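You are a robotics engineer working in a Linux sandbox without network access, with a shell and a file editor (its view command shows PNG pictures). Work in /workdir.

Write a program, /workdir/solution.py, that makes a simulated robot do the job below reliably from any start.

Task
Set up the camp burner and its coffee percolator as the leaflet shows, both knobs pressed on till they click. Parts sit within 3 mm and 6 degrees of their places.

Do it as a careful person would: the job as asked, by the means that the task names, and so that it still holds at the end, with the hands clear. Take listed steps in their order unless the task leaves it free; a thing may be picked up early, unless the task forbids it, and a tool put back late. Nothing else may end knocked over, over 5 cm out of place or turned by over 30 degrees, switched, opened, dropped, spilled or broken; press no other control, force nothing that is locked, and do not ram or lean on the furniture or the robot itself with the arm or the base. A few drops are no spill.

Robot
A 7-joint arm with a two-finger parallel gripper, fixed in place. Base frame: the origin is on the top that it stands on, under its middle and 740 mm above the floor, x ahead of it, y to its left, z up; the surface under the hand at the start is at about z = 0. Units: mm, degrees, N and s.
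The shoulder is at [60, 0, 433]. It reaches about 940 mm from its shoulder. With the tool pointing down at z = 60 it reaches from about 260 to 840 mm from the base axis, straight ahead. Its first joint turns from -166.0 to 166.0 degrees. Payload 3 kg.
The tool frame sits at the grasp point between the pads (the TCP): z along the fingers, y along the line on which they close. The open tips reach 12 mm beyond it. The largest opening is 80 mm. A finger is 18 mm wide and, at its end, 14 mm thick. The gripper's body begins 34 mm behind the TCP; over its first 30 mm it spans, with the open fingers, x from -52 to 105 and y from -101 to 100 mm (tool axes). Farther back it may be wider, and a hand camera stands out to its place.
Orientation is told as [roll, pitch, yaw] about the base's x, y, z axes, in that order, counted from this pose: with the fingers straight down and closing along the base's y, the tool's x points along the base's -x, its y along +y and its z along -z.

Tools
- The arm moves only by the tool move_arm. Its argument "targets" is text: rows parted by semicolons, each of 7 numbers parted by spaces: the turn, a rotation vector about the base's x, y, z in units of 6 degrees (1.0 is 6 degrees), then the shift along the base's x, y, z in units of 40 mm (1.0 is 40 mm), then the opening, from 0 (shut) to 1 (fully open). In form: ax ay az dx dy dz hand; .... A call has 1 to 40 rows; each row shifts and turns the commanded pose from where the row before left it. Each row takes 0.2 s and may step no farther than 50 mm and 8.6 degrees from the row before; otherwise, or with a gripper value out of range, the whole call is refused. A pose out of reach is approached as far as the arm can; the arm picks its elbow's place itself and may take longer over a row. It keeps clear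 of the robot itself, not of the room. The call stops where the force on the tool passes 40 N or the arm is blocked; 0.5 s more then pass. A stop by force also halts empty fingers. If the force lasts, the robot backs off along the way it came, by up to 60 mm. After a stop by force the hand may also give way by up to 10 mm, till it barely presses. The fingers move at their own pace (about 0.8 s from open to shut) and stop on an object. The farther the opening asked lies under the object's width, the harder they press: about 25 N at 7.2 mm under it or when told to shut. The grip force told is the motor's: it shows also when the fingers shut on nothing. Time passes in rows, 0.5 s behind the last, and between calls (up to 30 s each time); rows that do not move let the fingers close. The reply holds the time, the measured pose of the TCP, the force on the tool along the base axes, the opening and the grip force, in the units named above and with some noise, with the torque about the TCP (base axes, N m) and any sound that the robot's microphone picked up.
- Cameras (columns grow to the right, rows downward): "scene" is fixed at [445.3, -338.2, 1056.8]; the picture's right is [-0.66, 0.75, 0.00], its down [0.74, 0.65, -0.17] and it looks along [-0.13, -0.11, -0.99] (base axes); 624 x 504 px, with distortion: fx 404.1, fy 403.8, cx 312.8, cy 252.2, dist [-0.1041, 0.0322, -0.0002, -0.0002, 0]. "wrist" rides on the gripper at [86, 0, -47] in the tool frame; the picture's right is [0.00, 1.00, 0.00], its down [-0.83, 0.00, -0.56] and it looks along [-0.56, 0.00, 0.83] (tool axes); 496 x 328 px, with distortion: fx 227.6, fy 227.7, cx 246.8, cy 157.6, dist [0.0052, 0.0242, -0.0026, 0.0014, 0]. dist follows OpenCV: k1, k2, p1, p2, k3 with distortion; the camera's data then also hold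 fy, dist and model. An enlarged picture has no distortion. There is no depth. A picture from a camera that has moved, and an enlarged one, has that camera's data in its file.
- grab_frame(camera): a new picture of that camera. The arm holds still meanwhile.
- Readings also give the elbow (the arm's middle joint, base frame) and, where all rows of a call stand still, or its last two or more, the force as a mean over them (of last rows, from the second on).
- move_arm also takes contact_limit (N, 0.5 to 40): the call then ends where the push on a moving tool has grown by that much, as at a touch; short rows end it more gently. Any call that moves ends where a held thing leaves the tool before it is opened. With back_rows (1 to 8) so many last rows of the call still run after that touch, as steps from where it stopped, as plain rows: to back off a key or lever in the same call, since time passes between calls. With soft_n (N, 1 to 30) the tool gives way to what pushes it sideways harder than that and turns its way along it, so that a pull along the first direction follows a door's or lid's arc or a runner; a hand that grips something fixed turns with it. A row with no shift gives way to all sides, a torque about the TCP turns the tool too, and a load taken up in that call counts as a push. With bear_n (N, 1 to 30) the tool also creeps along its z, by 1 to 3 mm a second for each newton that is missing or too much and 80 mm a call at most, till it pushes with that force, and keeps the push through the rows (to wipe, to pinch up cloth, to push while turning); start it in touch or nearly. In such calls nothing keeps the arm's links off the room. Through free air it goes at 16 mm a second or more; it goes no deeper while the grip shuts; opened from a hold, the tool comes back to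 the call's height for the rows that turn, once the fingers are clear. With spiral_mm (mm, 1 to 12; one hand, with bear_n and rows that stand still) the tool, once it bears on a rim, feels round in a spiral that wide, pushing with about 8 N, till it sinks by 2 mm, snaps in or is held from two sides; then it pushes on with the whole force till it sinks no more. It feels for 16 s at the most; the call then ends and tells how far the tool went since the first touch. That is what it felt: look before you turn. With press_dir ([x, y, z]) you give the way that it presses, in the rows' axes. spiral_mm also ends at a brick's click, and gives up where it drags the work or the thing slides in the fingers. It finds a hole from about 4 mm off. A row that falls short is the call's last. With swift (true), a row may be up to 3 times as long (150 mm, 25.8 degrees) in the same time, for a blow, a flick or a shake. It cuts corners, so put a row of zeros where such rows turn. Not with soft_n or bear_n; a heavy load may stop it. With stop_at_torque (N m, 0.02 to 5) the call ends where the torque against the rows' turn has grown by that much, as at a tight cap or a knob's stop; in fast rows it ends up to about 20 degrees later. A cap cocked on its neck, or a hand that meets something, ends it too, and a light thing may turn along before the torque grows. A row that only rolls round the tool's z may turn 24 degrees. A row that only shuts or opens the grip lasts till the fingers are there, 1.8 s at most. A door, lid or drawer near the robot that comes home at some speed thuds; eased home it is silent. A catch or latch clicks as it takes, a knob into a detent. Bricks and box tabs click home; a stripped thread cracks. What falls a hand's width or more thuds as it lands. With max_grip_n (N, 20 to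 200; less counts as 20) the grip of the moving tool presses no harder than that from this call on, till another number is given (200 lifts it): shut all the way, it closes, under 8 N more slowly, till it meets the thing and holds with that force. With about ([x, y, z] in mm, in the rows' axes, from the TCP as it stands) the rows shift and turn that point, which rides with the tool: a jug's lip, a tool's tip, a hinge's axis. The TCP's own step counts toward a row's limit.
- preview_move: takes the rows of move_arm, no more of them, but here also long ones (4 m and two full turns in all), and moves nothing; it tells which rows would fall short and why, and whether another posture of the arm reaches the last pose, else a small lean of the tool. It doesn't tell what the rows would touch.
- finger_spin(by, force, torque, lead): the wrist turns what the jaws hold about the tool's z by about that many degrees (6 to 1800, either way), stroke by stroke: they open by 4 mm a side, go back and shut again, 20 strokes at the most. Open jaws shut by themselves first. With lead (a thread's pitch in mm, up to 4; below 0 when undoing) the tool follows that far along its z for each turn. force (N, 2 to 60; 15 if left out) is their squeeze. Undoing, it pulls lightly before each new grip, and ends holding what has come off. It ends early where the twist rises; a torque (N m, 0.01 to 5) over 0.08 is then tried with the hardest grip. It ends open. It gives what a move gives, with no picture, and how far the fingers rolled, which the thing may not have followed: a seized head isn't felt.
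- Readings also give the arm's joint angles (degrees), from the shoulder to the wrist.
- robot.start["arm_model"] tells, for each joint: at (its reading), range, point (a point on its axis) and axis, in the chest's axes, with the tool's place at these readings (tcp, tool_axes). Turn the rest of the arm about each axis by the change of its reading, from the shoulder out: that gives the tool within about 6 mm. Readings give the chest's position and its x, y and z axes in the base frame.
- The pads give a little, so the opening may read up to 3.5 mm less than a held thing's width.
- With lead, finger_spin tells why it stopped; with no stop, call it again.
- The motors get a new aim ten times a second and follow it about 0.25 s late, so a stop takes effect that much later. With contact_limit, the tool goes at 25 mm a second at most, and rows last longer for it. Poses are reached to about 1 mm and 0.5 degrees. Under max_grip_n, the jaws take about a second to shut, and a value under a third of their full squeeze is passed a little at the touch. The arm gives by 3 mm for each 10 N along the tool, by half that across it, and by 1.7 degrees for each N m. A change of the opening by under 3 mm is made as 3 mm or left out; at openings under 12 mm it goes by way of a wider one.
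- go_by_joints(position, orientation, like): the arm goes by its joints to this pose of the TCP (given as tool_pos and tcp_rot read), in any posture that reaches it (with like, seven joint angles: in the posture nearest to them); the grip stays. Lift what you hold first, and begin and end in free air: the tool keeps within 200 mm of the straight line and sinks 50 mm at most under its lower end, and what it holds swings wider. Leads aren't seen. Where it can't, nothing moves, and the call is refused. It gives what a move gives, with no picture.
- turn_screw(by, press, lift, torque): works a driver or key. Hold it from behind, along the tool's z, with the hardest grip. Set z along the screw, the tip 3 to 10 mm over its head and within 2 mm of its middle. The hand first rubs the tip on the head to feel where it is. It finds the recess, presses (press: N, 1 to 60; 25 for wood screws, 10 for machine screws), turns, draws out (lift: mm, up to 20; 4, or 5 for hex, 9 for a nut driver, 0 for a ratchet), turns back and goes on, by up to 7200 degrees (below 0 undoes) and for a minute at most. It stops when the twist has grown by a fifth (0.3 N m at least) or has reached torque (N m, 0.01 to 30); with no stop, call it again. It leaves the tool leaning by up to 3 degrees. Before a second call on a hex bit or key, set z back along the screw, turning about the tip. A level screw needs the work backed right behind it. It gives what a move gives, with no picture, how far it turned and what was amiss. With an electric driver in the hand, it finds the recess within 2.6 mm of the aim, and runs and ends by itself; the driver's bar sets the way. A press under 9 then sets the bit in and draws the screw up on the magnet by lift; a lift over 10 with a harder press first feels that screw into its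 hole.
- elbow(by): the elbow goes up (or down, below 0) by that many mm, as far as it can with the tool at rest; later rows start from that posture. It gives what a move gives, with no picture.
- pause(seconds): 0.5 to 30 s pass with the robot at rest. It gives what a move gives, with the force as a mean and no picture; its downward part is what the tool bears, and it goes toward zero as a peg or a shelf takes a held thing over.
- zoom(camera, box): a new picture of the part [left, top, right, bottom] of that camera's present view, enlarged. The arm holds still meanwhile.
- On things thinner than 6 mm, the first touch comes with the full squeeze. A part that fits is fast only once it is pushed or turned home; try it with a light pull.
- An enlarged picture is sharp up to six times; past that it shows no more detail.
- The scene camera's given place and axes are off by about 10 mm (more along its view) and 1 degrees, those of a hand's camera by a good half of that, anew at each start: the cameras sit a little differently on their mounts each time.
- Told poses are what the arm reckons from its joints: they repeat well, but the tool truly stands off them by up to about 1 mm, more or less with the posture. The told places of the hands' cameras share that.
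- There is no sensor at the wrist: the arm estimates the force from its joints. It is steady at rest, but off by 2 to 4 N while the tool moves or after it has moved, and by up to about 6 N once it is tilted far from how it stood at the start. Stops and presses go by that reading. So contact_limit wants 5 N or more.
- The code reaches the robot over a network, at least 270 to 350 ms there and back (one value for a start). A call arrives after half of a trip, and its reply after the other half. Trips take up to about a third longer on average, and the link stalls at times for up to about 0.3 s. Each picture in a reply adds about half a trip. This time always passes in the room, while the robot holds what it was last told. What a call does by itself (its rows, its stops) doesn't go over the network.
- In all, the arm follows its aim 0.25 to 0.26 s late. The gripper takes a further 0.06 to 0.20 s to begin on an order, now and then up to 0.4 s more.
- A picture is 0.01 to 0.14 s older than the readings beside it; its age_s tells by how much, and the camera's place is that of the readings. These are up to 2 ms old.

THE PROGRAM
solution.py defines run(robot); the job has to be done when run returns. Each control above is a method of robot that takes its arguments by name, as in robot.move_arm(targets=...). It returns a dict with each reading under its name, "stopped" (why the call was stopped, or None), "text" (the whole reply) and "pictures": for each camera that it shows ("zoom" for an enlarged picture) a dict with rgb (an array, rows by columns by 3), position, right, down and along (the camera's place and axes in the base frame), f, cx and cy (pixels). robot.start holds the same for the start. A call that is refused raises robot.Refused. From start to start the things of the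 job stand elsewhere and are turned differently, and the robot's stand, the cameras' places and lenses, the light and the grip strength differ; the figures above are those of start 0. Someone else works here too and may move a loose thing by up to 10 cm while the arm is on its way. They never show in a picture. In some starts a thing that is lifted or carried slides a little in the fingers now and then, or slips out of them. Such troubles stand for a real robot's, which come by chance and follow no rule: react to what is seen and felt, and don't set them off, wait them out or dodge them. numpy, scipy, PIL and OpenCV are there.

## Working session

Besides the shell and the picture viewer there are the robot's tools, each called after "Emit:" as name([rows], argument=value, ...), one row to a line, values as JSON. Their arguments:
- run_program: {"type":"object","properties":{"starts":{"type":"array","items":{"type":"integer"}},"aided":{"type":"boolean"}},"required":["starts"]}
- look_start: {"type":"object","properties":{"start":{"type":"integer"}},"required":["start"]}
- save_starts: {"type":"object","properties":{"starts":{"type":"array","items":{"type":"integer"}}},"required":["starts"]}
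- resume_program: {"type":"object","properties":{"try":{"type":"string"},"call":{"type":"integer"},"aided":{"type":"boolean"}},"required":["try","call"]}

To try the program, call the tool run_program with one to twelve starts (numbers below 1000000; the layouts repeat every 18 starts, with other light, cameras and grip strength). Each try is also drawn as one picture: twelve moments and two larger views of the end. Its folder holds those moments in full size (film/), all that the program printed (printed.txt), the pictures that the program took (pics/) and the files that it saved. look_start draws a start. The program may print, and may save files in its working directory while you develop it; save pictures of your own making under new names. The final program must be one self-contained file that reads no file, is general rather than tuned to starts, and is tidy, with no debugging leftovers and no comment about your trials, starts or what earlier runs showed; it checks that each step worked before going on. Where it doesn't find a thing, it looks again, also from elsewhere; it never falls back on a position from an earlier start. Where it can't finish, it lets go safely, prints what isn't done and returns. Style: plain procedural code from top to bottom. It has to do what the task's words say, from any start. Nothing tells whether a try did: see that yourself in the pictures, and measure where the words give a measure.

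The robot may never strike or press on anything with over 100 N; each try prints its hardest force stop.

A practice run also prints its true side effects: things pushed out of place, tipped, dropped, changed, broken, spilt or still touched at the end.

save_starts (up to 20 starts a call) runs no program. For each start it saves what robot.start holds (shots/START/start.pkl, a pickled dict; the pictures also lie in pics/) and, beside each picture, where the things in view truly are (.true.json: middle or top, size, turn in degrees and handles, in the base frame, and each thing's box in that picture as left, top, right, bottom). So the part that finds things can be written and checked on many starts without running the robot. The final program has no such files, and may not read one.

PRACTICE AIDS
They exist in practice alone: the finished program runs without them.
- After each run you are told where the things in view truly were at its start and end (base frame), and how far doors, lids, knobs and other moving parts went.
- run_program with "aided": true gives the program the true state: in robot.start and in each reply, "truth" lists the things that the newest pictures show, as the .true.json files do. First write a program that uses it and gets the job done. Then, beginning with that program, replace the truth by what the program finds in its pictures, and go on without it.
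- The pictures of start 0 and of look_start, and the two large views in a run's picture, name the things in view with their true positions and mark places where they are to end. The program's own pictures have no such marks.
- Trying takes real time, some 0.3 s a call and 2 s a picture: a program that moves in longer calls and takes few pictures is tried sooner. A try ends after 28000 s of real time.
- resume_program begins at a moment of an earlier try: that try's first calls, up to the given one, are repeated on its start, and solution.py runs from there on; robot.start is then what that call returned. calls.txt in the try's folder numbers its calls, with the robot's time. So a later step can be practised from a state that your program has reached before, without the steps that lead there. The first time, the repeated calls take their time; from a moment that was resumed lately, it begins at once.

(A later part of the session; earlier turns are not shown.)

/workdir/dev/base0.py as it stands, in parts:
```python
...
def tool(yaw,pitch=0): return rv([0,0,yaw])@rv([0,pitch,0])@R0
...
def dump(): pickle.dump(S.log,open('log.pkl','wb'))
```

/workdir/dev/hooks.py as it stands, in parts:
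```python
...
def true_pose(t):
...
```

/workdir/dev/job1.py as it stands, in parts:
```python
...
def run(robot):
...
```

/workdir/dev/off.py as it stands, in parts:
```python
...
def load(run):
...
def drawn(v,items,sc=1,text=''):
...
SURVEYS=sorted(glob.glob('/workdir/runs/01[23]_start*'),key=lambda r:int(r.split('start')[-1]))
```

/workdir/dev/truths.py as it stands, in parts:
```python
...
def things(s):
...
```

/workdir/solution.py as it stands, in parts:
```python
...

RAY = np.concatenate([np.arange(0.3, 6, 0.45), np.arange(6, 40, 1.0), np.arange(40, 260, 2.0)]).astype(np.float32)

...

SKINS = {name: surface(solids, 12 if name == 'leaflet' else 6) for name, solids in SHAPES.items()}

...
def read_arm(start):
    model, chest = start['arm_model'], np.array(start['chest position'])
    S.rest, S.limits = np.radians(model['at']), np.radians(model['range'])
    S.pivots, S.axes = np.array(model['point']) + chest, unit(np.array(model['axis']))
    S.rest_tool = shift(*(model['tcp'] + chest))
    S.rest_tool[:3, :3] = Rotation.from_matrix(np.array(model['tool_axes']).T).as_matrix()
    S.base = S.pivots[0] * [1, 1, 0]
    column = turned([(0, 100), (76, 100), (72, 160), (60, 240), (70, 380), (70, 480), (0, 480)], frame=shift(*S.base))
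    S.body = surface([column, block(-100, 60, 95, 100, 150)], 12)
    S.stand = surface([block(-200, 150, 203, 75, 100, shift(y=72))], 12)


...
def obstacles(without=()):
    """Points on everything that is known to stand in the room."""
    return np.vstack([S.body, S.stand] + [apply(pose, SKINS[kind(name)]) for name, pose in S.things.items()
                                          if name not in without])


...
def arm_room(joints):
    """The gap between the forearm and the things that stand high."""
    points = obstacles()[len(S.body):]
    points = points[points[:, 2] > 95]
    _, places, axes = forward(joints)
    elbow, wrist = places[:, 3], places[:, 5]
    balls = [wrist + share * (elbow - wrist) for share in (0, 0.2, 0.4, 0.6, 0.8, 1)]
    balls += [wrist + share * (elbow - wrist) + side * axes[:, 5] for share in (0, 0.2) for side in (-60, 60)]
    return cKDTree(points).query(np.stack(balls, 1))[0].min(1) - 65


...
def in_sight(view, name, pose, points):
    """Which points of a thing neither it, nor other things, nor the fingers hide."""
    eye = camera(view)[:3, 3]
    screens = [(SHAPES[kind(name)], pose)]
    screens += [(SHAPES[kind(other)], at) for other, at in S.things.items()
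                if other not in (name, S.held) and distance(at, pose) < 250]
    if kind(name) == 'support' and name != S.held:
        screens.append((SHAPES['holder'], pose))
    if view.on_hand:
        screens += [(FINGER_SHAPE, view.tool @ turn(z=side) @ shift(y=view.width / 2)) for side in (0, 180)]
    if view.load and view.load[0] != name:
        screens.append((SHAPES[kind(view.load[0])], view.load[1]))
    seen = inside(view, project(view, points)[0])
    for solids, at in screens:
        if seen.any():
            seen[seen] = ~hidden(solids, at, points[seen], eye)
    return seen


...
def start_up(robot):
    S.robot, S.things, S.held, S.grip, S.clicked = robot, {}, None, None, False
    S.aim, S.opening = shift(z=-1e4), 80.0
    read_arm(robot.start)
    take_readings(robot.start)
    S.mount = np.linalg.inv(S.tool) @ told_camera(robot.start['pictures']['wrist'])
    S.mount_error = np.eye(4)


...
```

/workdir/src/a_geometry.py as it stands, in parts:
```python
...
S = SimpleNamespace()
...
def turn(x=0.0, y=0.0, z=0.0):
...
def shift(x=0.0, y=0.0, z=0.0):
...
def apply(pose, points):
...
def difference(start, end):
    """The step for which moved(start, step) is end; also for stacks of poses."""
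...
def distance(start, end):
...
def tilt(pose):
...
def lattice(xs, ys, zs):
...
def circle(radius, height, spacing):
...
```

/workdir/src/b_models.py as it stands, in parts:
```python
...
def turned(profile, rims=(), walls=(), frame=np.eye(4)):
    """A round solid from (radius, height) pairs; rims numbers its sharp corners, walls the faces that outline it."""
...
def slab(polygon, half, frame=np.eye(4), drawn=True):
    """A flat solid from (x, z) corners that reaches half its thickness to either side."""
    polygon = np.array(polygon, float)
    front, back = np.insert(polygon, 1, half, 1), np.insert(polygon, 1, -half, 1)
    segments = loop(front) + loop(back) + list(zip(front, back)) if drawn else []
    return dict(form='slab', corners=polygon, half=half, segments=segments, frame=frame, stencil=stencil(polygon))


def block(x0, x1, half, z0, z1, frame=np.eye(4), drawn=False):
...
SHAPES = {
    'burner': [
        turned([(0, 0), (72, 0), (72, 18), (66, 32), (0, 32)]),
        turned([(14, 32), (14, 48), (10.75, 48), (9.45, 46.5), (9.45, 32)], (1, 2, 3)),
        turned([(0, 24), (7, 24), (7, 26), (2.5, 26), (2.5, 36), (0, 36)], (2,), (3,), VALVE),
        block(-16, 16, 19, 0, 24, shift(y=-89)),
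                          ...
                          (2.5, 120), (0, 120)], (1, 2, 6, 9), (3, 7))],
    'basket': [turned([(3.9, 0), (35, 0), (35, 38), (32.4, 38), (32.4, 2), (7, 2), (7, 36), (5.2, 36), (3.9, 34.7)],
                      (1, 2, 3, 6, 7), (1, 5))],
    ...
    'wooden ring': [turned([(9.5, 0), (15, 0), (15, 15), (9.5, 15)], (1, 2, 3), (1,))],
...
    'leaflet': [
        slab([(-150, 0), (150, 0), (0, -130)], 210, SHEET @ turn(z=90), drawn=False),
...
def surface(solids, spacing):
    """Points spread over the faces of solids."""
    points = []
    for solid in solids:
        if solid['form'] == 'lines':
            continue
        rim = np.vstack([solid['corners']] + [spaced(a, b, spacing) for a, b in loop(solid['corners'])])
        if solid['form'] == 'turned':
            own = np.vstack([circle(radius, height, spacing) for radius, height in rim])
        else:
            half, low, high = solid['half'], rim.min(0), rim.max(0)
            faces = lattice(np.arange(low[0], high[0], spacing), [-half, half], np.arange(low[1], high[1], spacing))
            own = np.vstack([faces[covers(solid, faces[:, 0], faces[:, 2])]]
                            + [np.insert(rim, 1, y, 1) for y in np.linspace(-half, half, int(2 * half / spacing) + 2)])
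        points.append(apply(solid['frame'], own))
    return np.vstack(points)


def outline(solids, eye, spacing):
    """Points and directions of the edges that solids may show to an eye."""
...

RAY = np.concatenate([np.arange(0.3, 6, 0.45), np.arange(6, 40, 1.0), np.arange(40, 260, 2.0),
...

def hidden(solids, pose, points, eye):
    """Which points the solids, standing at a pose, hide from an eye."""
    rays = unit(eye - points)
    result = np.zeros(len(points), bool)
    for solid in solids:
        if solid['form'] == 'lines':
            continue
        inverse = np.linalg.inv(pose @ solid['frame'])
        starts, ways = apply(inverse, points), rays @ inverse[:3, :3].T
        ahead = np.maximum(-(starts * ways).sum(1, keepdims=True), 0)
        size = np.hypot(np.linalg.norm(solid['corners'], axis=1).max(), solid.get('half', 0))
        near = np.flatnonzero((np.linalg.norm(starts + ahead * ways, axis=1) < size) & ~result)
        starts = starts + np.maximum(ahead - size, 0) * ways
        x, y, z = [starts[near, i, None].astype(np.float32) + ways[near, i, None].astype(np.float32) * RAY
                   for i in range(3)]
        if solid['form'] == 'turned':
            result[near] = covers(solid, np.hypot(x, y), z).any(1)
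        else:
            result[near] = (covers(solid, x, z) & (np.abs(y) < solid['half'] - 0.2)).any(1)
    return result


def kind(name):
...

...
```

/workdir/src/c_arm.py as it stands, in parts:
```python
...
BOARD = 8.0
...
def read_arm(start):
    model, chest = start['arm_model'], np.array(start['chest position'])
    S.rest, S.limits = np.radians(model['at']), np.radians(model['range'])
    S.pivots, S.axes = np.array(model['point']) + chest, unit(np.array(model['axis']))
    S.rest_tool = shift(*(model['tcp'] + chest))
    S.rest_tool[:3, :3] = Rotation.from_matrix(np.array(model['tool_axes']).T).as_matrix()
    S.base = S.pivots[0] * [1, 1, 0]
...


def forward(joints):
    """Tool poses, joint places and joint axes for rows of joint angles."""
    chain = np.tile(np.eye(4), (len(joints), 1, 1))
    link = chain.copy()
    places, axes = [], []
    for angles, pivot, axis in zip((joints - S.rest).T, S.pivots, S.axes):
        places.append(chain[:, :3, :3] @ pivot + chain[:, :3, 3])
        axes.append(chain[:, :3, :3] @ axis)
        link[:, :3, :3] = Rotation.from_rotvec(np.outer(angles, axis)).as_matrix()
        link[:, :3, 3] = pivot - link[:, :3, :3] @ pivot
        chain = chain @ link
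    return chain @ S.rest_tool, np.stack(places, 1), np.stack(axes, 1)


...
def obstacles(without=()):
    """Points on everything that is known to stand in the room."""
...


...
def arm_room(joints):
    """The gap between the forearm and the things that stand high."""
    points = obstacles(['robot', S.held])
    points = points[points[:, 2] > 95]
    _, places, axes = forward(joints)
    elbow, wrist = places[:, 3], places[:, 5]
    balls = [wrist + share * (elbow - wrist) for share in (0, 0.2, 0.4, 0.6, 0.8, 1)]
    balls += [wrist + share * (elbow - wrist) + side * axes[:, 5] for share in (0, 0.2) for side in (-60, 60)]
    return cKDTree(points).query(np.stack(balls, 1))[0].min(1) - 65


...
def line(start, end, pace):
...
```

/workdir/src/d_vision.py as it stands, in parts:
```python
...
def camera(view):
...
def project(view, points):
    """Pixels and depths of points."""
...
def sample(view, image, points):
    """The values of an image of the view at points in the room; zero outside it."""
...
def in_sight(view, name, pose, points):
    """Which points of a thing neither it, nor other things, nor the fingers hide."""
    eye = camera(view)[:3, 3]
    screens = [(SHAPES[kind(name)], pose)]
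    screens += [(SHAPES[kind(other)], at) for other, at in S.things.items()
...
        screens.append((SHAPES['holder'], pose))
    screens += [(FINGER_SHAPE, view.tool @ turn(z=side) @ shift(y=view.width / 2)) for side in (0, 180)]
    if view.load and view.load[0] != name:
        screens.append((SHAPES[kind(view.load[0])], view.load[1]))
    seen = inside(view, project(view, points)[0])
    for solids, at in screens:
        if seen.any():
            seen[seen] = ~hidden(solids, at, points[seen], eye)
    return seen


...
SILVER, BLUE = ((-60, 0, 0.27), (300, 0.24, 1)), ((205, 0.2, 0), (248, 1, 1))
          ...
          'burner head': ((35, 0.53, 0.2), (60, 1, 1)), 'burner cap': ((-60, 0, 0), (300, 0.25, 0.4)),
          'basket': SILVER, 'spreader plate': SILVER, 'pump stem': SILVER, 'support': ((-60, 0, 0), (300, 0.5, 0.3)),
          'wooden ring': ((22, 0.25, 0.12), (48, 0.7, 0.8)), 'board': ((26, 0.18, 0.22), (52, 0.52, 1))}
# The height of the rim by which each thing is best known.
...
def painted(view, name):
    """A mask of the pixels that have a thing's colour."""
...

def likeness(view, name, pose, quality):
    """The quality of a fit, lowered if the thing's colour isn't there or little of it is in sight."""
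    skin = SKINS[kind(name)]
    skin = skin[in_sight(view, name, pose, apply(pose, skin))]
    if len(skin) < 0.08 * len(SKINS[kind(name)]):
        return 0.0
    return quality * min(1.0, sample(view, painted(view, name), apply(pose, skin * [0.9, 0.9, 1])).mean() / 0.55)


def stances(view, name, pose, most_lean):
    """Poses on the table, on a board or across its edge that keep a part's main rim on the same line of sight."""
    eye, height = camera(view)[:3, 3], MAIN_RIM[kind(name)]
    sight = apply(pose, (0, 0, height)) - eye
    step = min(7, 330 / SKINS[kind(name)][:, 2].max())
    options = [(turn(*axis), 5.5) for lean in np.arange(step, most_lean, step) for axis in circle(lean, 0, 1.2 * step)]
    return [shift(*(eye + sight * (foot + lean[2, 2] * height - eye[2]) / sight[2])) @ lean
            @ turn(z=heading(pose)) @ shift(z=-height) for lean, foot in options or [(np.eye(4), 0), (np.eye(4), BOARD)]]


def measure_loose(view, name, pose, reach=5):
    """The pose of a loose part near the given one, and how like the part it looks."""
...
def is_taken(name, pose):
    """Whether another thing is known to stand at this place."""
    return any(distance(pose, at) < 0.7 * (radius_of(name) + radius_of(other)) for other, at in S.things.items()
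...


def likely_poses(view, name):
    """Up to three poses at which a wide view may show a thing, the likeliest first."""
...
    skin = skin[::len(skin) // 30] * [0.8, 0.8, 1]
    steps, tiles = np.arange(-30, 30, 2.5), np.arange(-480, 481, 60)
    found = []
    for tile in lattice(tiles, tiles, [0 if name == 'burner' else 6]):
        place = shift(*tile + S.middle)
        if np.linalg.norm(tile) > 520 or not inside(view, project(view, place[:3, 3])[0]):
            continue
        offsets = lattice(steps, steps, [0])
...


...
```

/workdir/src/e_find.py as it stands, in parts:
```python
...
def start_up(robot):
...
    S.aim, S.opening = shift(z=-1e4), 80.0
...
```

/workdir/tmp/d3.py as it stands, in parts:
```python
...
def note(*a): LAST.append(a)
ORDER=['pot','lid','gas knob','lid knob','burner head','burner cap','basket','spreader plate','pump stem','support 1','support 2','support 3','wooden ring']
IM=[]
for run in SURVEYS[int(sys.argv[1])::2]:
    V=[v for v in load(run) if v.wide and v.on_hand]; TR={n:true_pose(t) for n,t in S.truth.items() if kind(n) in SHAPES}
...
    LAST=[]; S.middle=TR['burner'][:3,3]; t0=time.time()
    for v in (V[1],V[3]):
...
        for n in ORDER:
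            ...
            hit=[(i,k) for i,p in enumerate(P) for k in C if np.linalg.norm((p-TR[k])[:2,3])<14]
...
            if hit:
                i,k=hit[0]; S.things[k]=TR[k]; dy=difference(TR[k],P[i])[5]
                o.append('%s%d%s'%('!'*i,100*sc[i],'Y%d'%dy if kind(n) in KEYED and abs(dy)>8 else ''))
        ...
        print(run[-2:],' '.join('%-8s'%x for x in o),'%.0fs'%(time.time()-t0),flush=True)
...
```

View /workdir/tmp/m.png

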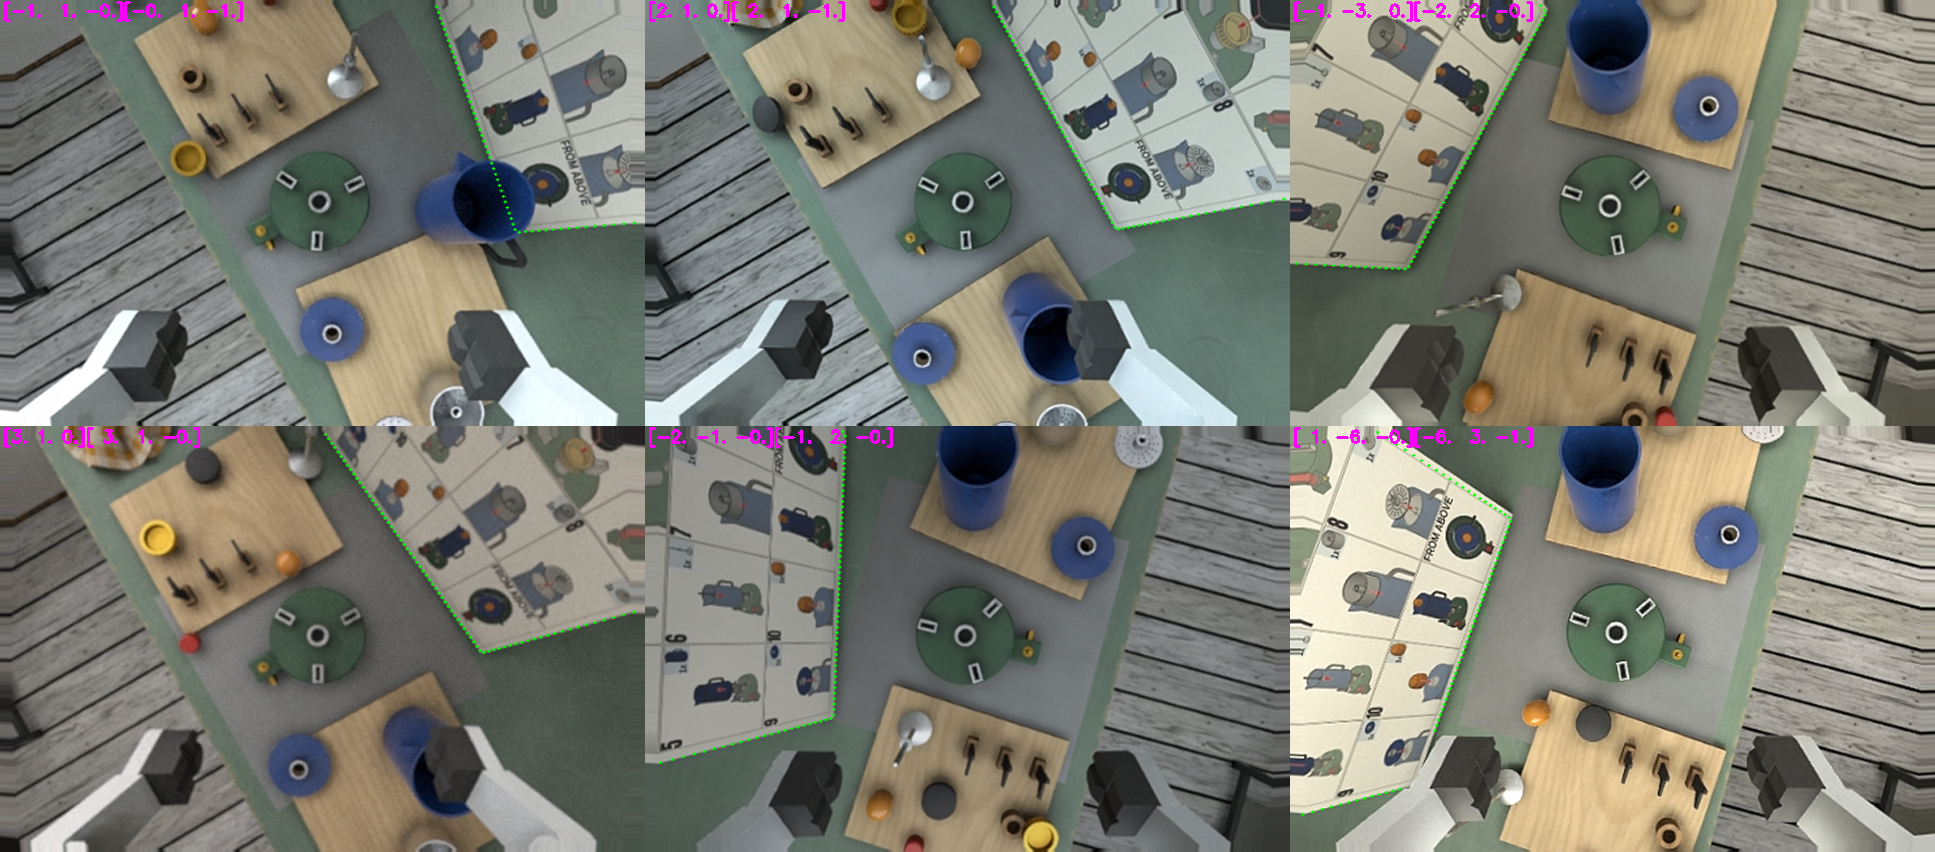

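```bash
cd /workdir
python - <<'E'
s=open('src/b_models.py').read()
s=s.replace('''    'leaflet': [''','''    'stand': [block(-260, 90, 203, 75, 100, shift(y=72))],
    'robot': [turned([(0, 100), (76, 100), (72, 160), (60, 240), (70, 380), (70, 480), (0, 480)]),
              block(-160, 0, 95, 100, 150)],
    'leaflet': [''')
s=s.replace("SKINS = {name: surface(solids, 12 if name == 'leaflet' else 6) for name, solids in SHAPES.items()}",
"LARGE = ('stand', 'robot', 'leaflet')\nSKINS = {name: surface(solids, 12 if name in LARGE else 6) for name, solids in SHAPES.items()}")
s=s.replace('''        starts = starts + np.maximum(ahead - size, 0) * ways
        x, y, z = [starts[near, i, None].astype(np.float32) + ways[near, i, None].astype(np.float32) * RAY
                   for i in range(3)]''','''        starts = starts + np.maximum(ahead - size, 0) * ways
        x, y, z = [starts[near, i, None].astype(np.float32) + ways[near, i, None].astype(np.float32) * RAY
                   for i in range(3)]''')
s=s.replace("np.arange(40, 260, 2.0)]).astype(np.float32)","np.arange(40, 260, 2.0),\n                      np.arange(260, 500, 10.0)]).astype(np.float32)")
open('src/b_models.py','w').write(s)
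s=open('src/c_arm.py').read()
a=s.index("    column = turned("); b=s.index("\n\ndef forward")
s=s[:a]+"    S.things = {'stand': shift(*S.base), 'robot': shift(*S.base)}\n"+s[b:]
s=s.replace('''    return np.vstack([S.body, S.stand] + [apply(pose, SKINS[kind(name)]) for name, pose in S.things.items()
                                          if name not in without])''','''    return np.vstack([apply(pose, SKINS[kind(name)]) for name, pose in S.things.items() if name not in without])''')
s=s.replace("obstacles()[len(S.body):]","obstacles(['robot', S.held])")
open('src/c_arm.py','w').write(s)
s=open('src/d_vision.py').read()
s=s.replace("if other not in (name, S.held) and distance(at, pose) < 250]","if other not in (name, S.held) and (other in LARGE or distance(at, pose) < 200)]")
s=s.replace('''    if kind(name) == 'support' and name != S.held:
''','''    if kind(name) == 'support' and pose[2, 3] < 2 * BOARD:
''')
s=s.replace("if kind(other) not in ('leaflet', 'holder', 'wooden ring'))","if kind(other) not in (*LARGE, 'holder', 'wooden ring'))")
s=s.replace('''            continue
        for yaw in range(0, 360, 15 if kind(name) == 'support' else 360):
            pose = place @ turn(z=yaw)
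            shares = sample(view, mask, apply(pose, skin) + offsets[:, None]).mean(1)
''','''            continue
        offsets = lattice(steps, steps, [0])
        if kind(name) in ('support', 'wooden ring'):
            offsets = offsets[sample(view, wood, apply(place, circle(26, 0, 8)) + offsets[:, None]).mean(1) > 0.45]
        for yaw in range(0, 360, 15 if kind(name) == 'support' else 360):
            pose = place @ turn(z=yaw)
            shares = sample(view, mask, apply(pose, skin) + offsets[:, None]).mean(1)
''')
s=s.replace("    offsets, found = lattice(steps, steps, [0]), []\n","    found = []\n")
s=s.replace("    mask, skin = painted(view, name), SKINS[kind(name)]\n","    mask, wood, skin = painted(view, name), painted(view, 'board'), SKINS[kind(name)]\n")
open('src/d_vision.py','w').write(s)
s=open('src/e_find.py').read()
s=s.replace("S.robot, S.things, S.held, S.grip, S.clicked = robot, {}, None, None, False","S.robot, S.held, S.grip, S.clicked = robot, None, None, False")
open('src/e_find.py','w').write(s)
s=open('tmp/d3.py').read()
s=s.replace("S.things={n:TR[n] for n in ('burner','leaflet') if n in TR}; o=[]","S.things={n:TR[n] for n in ('burner','leaflet') if n in TR}|dict(stand=shift(*S.base),robot=shift(*S.base)); o=[]; im=drawn(v,[],1,run[-2:]); IM.append(im)")
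s=s.replace("            if hit:\n","""            for e in LAST[-1][2]:
                if e[0]>0.4 and not any(np.hypot(*(TR[k][:2,3]-e[1:]))<14 for k in TR if kind(k)==kind(n)) and n not in ('support 2','support 3'):
                    c=tuple(project(v,np.array([*e[1:],8]))[0].round().astype(int)); cv2.circle(im,c,3,(0,0,255),-1); cv2.putText(im,n.split()[-1][:2]+'%d'%(100*e[0]),c,0,0.45,(0,0,255),1)
            if hit:
""").replace("for run in SURVEYS","IM=[]\nfor run in SURVEYS")
s=s.replace("'support 3']","'support 3','wooden ring']").replace("    LAST=[];","    if 'burner board' in S.truth: TR['wooden ring']=true_pose(S.truth['burner board'])@shift(-19,-91,8)\n    LAST=[];")
s+="cv2.imwrite('/workdir/tmp/m%s.png'%sys.argv[1],np.vstack([np.hstack(IM[i:i+4]) for i in range(0,12,4)]))\n"
open('tmp/d3.py','w').write(s)
E
python tmp/d3.py 0 > tmp/o0 2>&1 & python tmp/d3.py 1 > tmp/o1 2>&1; wait; echo "   pot      lid      gas      lknob    head     cap      basket   plate    stem     s1 s2 s3 ring"; cat tmp/o0 tmp/o1
```

```text
   pot      lid      gas      lknob    head     cap      basket   plate    stem     s1 s2 s3 ring
t1 56Y-14   91       -        -        51       -(37)    70       82       -(56)    -(37)    -(37)    -(37)    -(48)    12s
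t1 -        -(75)    74       74       79       73       -(56)    -(38)    75       73Y8     71       61       !62      25s
20 74       92       -        -        -        -(63)    73       85       -(55)    -(56)    -(56)    -(56)    -(34)    10s
20 -        -        75       97       88       65       -(70)    -(60)    83       73Y-8    MISS(60) MISS(60) !67      22s
22 -        -        55       73       83       69       -(51)    -(40)    MISS(57) 65       57Y9     MISS(54) 76       12s
22 65       85       -        -        -        -(48)    68       71       -(64)    -(71)    -(71)    -(71)    -(44)    26s
24 60Y51    75       -        -        -        -(53)    64       81       -(50)    -(79)    -(79)    -(79)    -(50)    12s
24 -        -        77       64       73       96       -(52)    -(49)    69       74       MISS(60) MISS(60) MISS(54) 25s
28 -        -        76       41       82       99       -(48)    -(75)    82       72       57Y18    MISS(55) 67       12s
28 63       85       -        -        -        -(54)    67       89       -(63)    -(53)    -(53)    -(53)    -(46)    25s
33 -        -        85       79       84       98       -(53)    -(51)    !62      70       !!45     MISS(59) 80       10s
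33 73       82       -        -        -        -(46)    69       84       -(59)    -(53)    -(53)    -(53)    -(53)    22s
35 73       88       -        -        -        -(32)    69       89       -(47)    -(49)    -(49)    -(49)    -(62)    12s
35 -        -        64       87       73       65       -(51)    -(39)    81       70       56Y15    MISS(41) MISS(56) 24s
18 -        -        83       79       81       90       -(45)    -(49)    82       MISS(52) MISS(52) MISS(52) 62       12s
18 65       86       -        -        -        -(37)    72       85       -(76)    -(61)    -(61)    -(61)    -(41)    25s
21 -        -        71       39       84       99       -        -(75)    75       71       67       MISS(56) MISS(57) 12s
21 62       80       -        -        -        -(32)    64       82       -(53)    -(89)    -(89)    -(89)    -(50)    24s
23 -        -        78       55       84       68       -(49)    -        79       65       MISS(53) MISS(53) 65       10s
23 71       77       -        -        -        -(39)    !70      67       -(56)    -(42)    -(42)    -(42)    -(67)    23s
25 -        -        81       72       83       75       -        -(53)    75       63       MISS(36) MISS(36) 60       12s
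25 65       79       -        -        -        -(37)    68       64       -(64)    -(33)    -(33)    -(33)    -(53)    25s
31 73       86       -        -        -        -        73       83       -(57)    -(36)    -(36)    -(36)    -(57)    13s
31 -        -        77       66       68       98       -(59)    -(56)    89       MISS(34) MISS(34) MISS(34) 68       26s
34 -        -        71       85       86       98       -(53)    -(57)    MISS(61) 72       71       !56Y-179 !52      12s
34 64Y48    85       -        -        -        -(31)    71       85       -(62)    -(54)    -(54)    -(54)    -(39)    24s
```

View /workdir/tmp/m0.png

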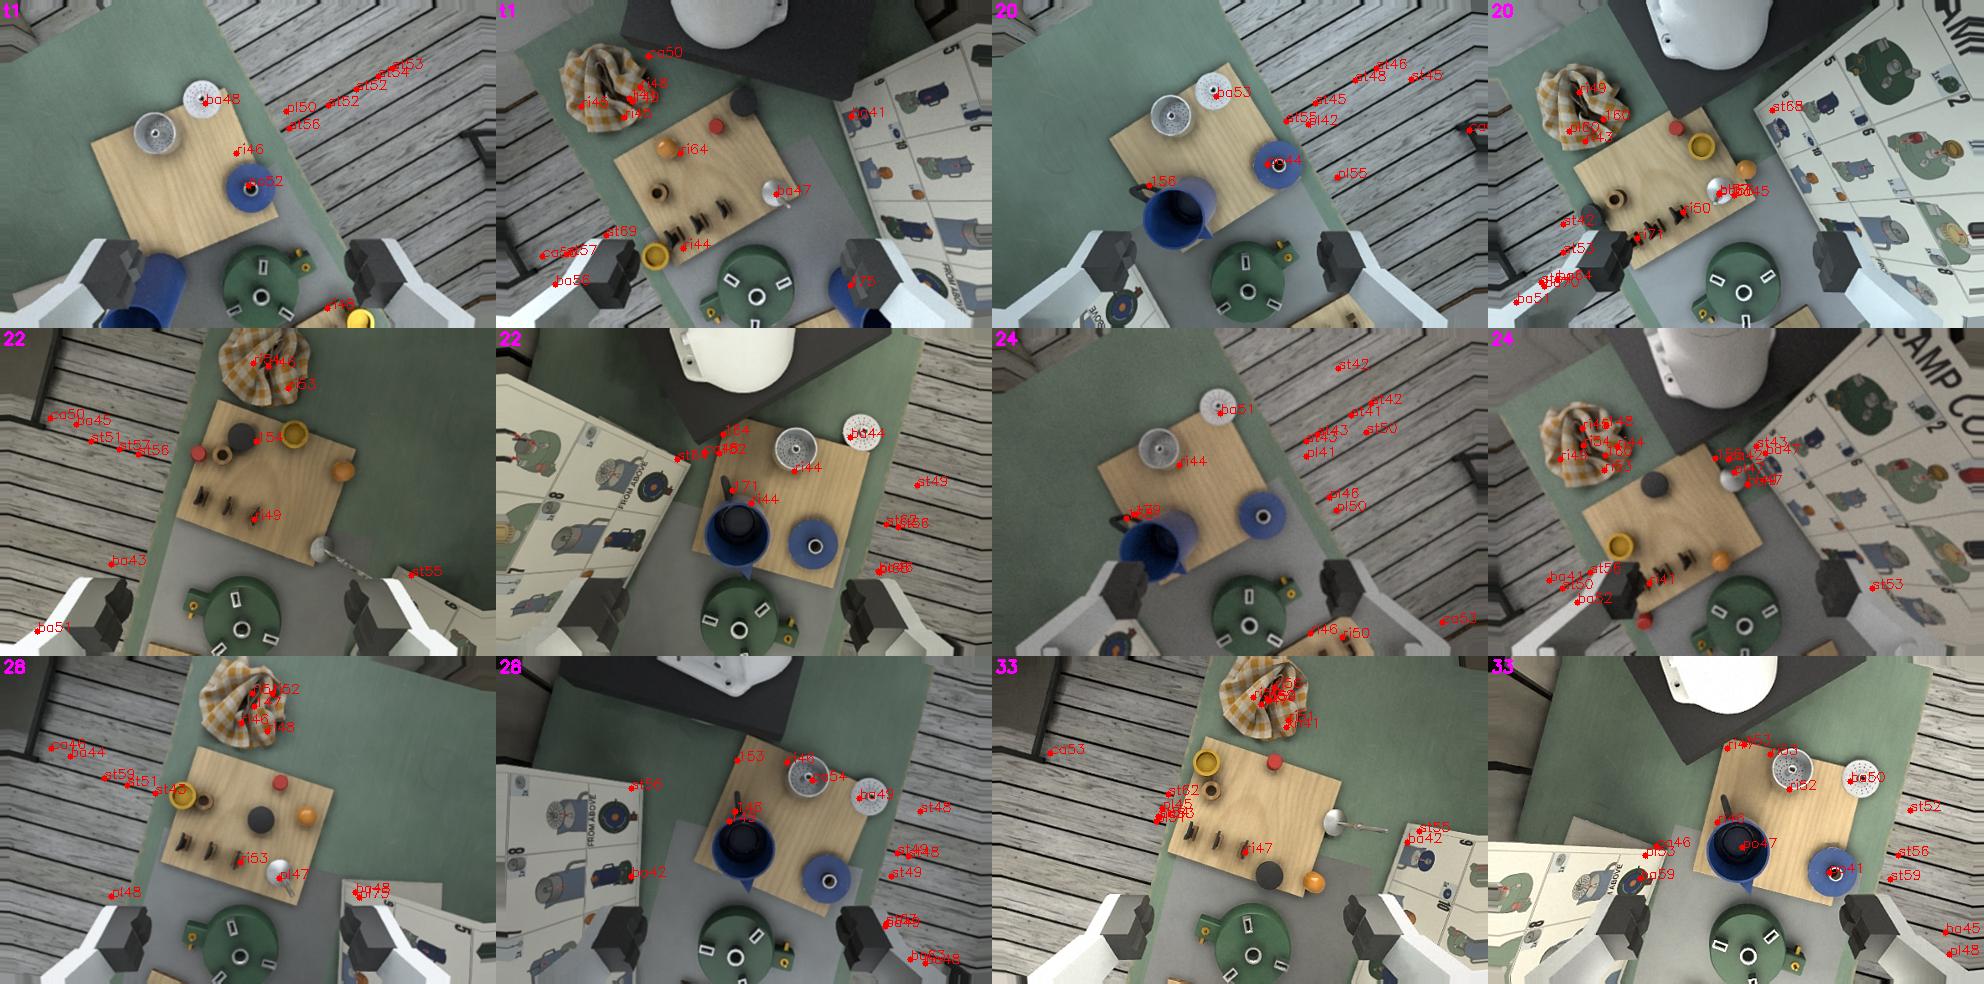

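```bash
cd /workdir && python - <<'E'
s=open('src/b_models.py').read()
s=s.replace("    'basket': [turned","    'stem foot': [turned([(0, 0), (25, 0), (25, 3), (0, 15)], (1, 2))],\n    'basket': [turned")
open('src/b_models.py','w').write(s)
s=open('src/d_vision.py').read()
s=s.replace("""'pump stem': SILVER, 'support': ((-60, 0, 0), (300, 0.5, 0.3)),
""","""'pump stem': SILVER, 'stem foot': SILVER,
          'support': ((-60, 0, 0), (300, 0.45, 0.38)),
""")
a=s.index("def likeness"); b=s.index("def stances")
s=s[:a]+'''def share_in_sight(view, name, pose):
    """How much of a thing's edges neither the picture's border nor anything else hides."""
    eye = camera(view)[:3, 3]
    points = apply(pose, outline(SHAPES[kind(name)], apply(np.linalg.inv(pose), eye), 3)[0])
    points = points[~hidden(SHAPES[kind(name)], pose, points, eye)]
    return in_sight(view, name, pose, points).mean()


def likeness(view, name, pose, quality):
    """The quality of a fit, lowered if the thing's colour isn't there or little of it is in sight."""
    skin = SKINS[kind(name)]
    skin = skin[in_sight(view, name, pose, apply(pose, skin))]
    if not len(skin):
        return 0.0
    colour = sample(view, painted(view, name), apply(pose, skin * [0.9, 0.9, 1])).mean()
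    return quality * min(1, colour / 0.55) * min(1, share_in_sight(view, name, pose) / 0.65)


'''+s[b:]
s=s.replace('''    """Up to three poses at which a wide view may show a thing, the likeliest first."""
''','''    """Up to three poses at which a view may show a thing, the likeliest first."""
    name = 'stem foot' if name == 'pump stem' else name
''')
open('src/d_vision.py','w').write(s)
E
cat > tmp/d4.py <<'E'
exec(open('/workdir/dev/off.py').read())
import time,collections
KINDS=['pot','lid','gas knob','lid knob','burner head','burner cap','basket','spreader plate','pump stem','support','wooden ring']; R=[]
for run in SURVEYS[int(sys.argv[1])::2]:
    V=[v for v in load(run) if v.rec.get('of') and v.rec['of']!='burner']; TR={n:true_pose(t) for n,t in S.truth.items() if kind(n) in SHAPES}; S.middle=TR['burner'][:3,3]
    if 'burner board' in S.truth: TR['wooden ring']=true_pose(S.truth['burner board'])@shift(-19,-91,8)
    for v in V:
        S.things={n:TR[n] for n in ('burner','leaflet') if n in TR}|dict(stand=shift(*S.base),robot=shift(*S.base))
        for n in KINDS:
            t0=time.time(); P=likely_poses(v,n)[:1]
            if not P:
                if n==kind(v.rec['of']): R.append((n,'none',0,run,v.number,None,0,0))
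                continue
            T,q=measure_loose(v,n,P[0]); k=min([k for k in TR if k not in LARGE],key=lambda k:distance(TR[k],T)); ok=kind(k)==n and np.linalg.norm((TR[k]-T)[:2,3])<14
            R.append((n,('own' if kind(v.rec['of'])==n else 'true') if ok else 'false:'+(k if distance(TR[k],T)<50 else ''),q,run,v.number,T,time.time()-t0,(difference(TR[k],T),S.truth[k]['tilt'] if k in S.truth else 0)))
pickle.dump(R,open('/workdir/tmp/d4_%s.pkl'%sys.argv[1],'wb'))
E
cat > tmp/d5.py <<'E'
import pickle,numpy as np
np.set_printoptions(suppress=True,linewidth=200)
R=sum([pickle.load(open(f'/workdir/tmp/d4_{i}.pkl','rb')) for i in (0,1)],[])
for n in dict.fromkeys(r[0] for r in R):
    A=[r for r in R if r[0]==n]; own=sorted(r[2] for r in A if r[1] in ('own','none')) or sorted(r[2] for r in A if r[1]=='true')
    print('%-14s'%n,len(own),np.round(own[:5],2),'med %.2f'%np.median(own),'t%.1f'%np.mean([r[6] for r in A]),[(r[1][6:],round(float(r[2]),2),r[3][-2:],r[4]) for r in sorted((r for r in A if r[1][0]=='f'),key=lambda r:-r[2])[:4]])
    for r in A:
        if r[1] in('own','true') and r[2]>0.55 and ((n in('pot','support') and abs(r[7][0][5])>6) or abs(np.degrees(np.arccos(min(1,r[5][2,2])))-r[7][1])>5): print('     off',r[3][-2:],r[4],round(float(r[2]),2),r[7][0].round(),r[7][1])
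E
time (python tmp/d4.py 0 > tmp/o0 2>&1 & python tmp/d4.py 1 > tmp/o1 2>&1; wait); cat tmp/o0 tmp/o1; python tmp/d5.py
```

```text
basket         13 [0.88 0.9  0.91 0.91 0.92] med 0.93 t0.5 [('spreader plate', 0.49, '21', 16), ('spreader plate', 0.44, '24', 5), ('spreader plate', 0.42, '31', 5), ('spreader plate', 0.42, '35', 5)]
spreader plate 8 [0.82 0.82 0.85 0.87 0.89] med 0.88 t0.4 [('basket', 0.8, '28', 21), ('basket', 0.72, '31', 4), ('basket', 0.71, '25', 23), ('basket', 0.69, '18', 23)]
pump stem      19 [0.31 0.59 0.72 0.73 0.76] med 0.82 t1.2 [('pump stem', 0.66, '22', 8), ('basket', 0.63, '28', 21), ('pump stem', 0.6, '34', 8), ('basket', 0.5, '20', 4)]
pot            25 [0.49 0.64 0.68 0.73 0.74] med 0.77 t3.7 [('lid', 0.45, '31', 6), ('lid', 0.43, 't1', 5), ('lid', 0.33, '20', 6), ('lid', 0.28, '25', 19)]
     off t1 12 0.64 [ 5.  4. -0.  1. -7. 52.] 7
     off 22 23 0.75 [   0.    1.   -0.    0.    0. -150.] 0
     off 24 3 0.74 [ 2. -1.  0. -0. -0. 53.] 0
     off 35 12 0.68 [  0.   1.  -0.   0.   0. -44.] 0
     off 23 22 0.78 [ 0.  0.  0.  0. -0. 94.] 0
     off 25 22 0.78 [  14.   -1.   -3.    9.   -2. -171.] 0
     off 31 3 0.76 [ 1. -0.  0. -0. -0. 37.] 0
     off 34 22 0.82 [ 1. -1.  0.  0. -0. 50.] 0
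lid            25 [0.8  0.81 0.82 0.82 0.82] med 0.84 t0.5 [('pot', 0.46, '20', 3), ('pot', 0.45, '24', 12), ('pot', 0.39, '20', 12), ('pot', 0.38, '33', 16)]
burner head    10 [0.85 0.86 0.87 0.88 0.89] med 0.89 t0.3 [('wooden ring', 0.93, '24', 18), ('wooden ring', 0.9, '35', 17), ('wooden ring', 0.87, '21', 3), ('wooden ring', 0.45, '35', 18)]
support        73 [0.4  0.72 0.76 0.77 0.78] med 0.85 t1.3 [('pot', 0.77, '28', 21), ('', 0.72, '22', 23), ('', 0.66, '33', 21), ('', 0.66, '31', 11)]
     off t1 13 0.57 [ -5.  -5.  -8.   0.  -0. 174.] 0
     off 35 13 0.89 [  -8.    8.   -8.    1.    0. -180.] 0
wooden ring    6 [0.3  0.3  0.31 0.31 0.34] med 0.31 t0.1 [('', 0.4, '25', 22), ('', 0.39, '34', 17), ('support 3', 0.38, '25', 18), ('support 2', 0.38, 't1', 20)]
burner cap     14 [0.94 0.95 0.96 0.96 0.96] med 0.98 t0.2 [('pot', 0.67, '33', 21), ('pot', 0.61, '22', 23), ('pot', 0.58, '25', 22), ('pot', 0.56, '23', 22)]
gas knob       14 [0.83 0.84 0.84 0.85 0.85] med 0.91 t0.2 []
lid knob       19 [0.62 0.73 0.74 0.74 0.75] med 0.77 t0.2 [('wooden ring', 0.86, '23', 3), ('wooden ring', 0.6, '22', 4), ('wooden ring', 0.54, '22', 9)]
     off 20 21 0.64 [  1.   0.  -5.   0.  -0. -22.] 17
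     off 21 17 0.7 [   1.   -5.   -2.   -5.  -17. -133.] 0
     off 34 7 0.57 [  3.   5.  -3.  21.  11. -99.] 0
     off 34 16 0.7 [   1.   -3.   -2.   -8.   -2. -100.] 0
real	5m52.095s
user	11m26.851s
sys	0m0.900s
```

```bash
cd /workdir && cat > tmp/d6.py <<'E'
exec(open('/workdir/dev/off.py').read())
R=sum([pickle.load(open(f'/workdir/tmp/d4_{i}.pkl','rb')) for i in (0,1)],[])
sel=[r for r in R if r[0]=='pump stem' and r[1] in('own','false:pump stem') and r[2]<0.72][:4]+[r for r in R if r[0]=='wooden ring' and r[1]=='true'][:2]+[r for r in R if r[0]=='support' and r[1]=='own'][3:60:10]
SHAPES['holder']=[block(-13,13,7,0,15,drawn=True)]; ims=[]
for r in sel[:12]:
    v=[v for v in load(r[3]) if v.number==r[4]][0]; S.things={}
    ims.append(drawn(v,[('holder' if r[0]=='support' else r[0],r[5])],1,'%s %.2f t%d'%(r[3][-2:],r[2],tilt(r[5]))))
cv2.imwrite('/workdir/tmp/m.png',np.vstack([np.hstack(ims[i:i+4]) for i in range(0,12,4)]))
E
python tmp/d6.py
```

```text
(no output)
```

View /workdir/tmp/m.png

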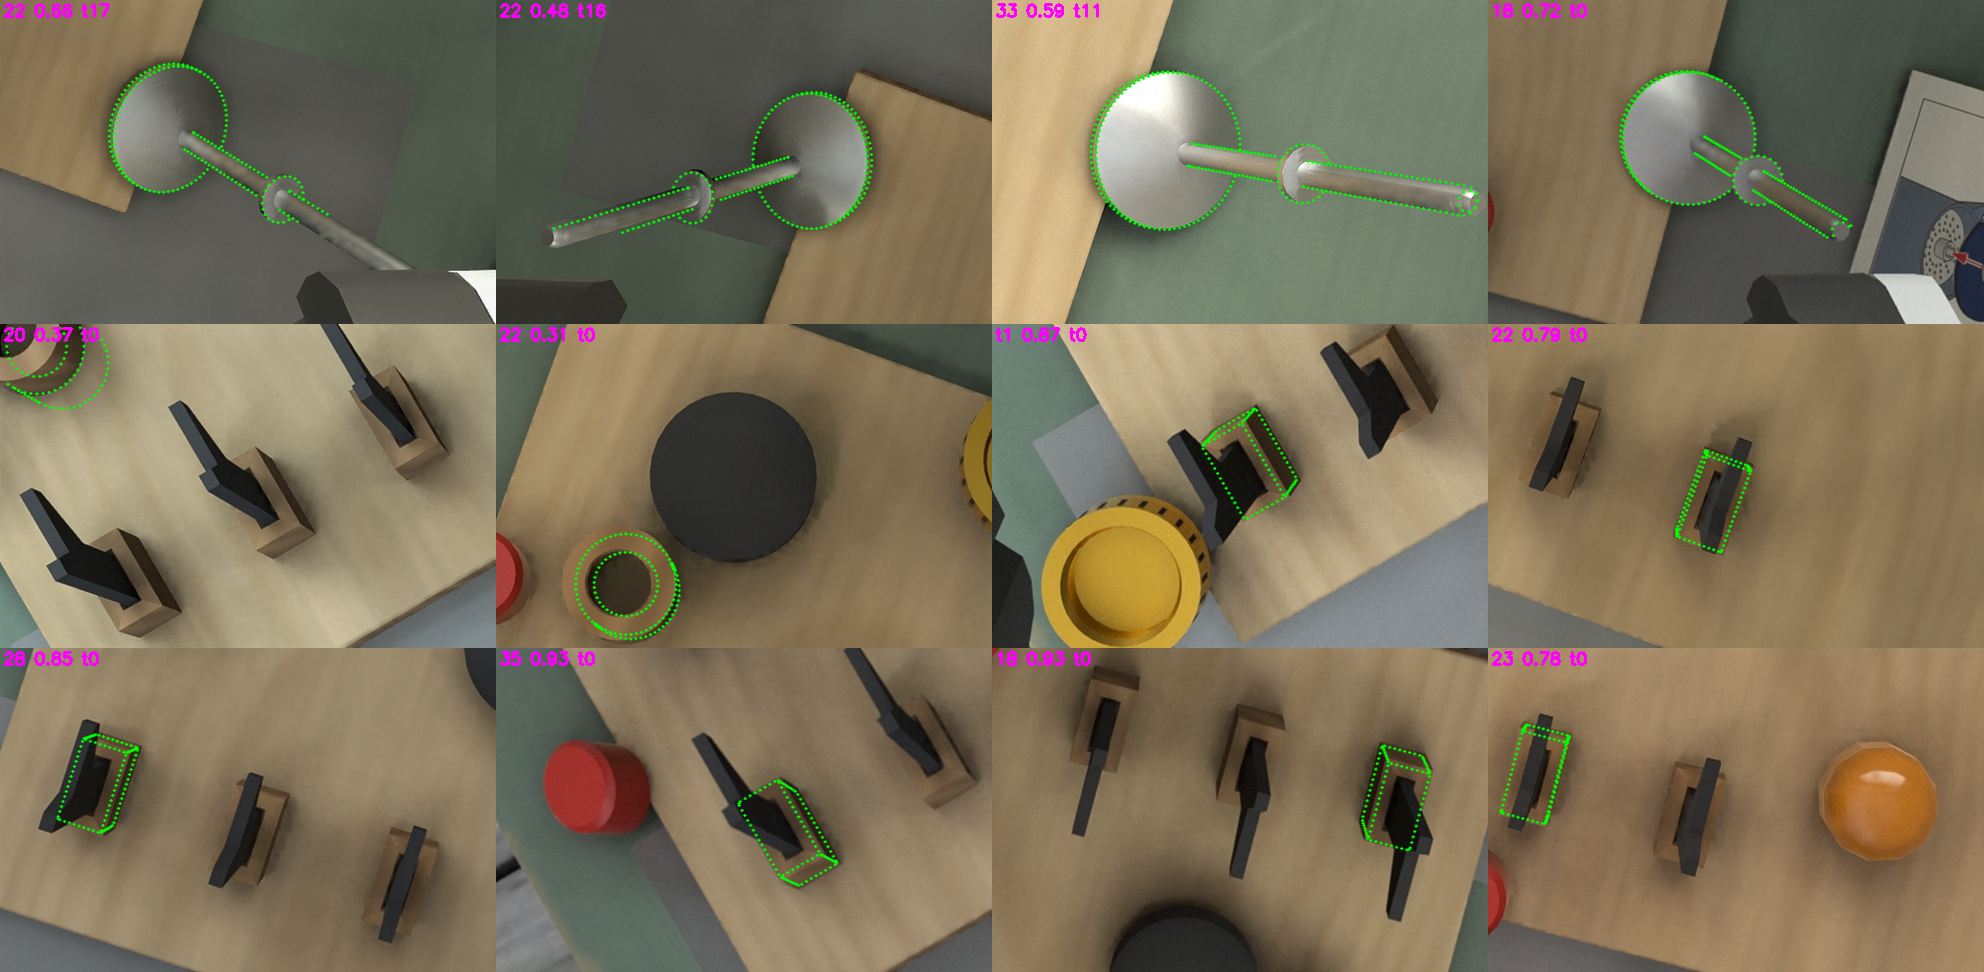

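```bash
cd /workdir && cat > tmp/d7.py <<'E'
exec(open('/workdir/dev/off.py').read())
ims=[]
for run in SURVEYS[:12]:
    v=[v for v in load(run) if v.wide and v.on_hand][2]; im=cv2.resize(drawn(v,[]),None,fx=2,fy=2,interpolation=cv2.INTER_CUBIC)
    for side in (0,180):
        F=v.tool@turn(z=side)@shift(y=v.width/2)
        for a,b in block(-9,9,7.25,-5.5,12,drawn=True)['segments']:
            p=project(v,apply(F@shift(y=7.25),[a,b]))[0]*2+.5; cv2.line(im,*[tuple(x) for x in p.round().astype(int)],(0,255,0),1)
    im=im[400:656,100:900].copy(); cv2.putText(im,run[-2:]+str(difference(np.eye(4),S.mount_error).round(1)),(3,16),0,0.55,(255,0,255),2); ims.append(cv2.resize(im,None,fx=.8,fy=.8))
cv2.imwrite('/workdir/tmp/m.png',np.vstack([np.hstack(ims[i:i+3]) for i in range(0,12,3)]))
E
python tmp/d7.py
```

```text
(no output)
```

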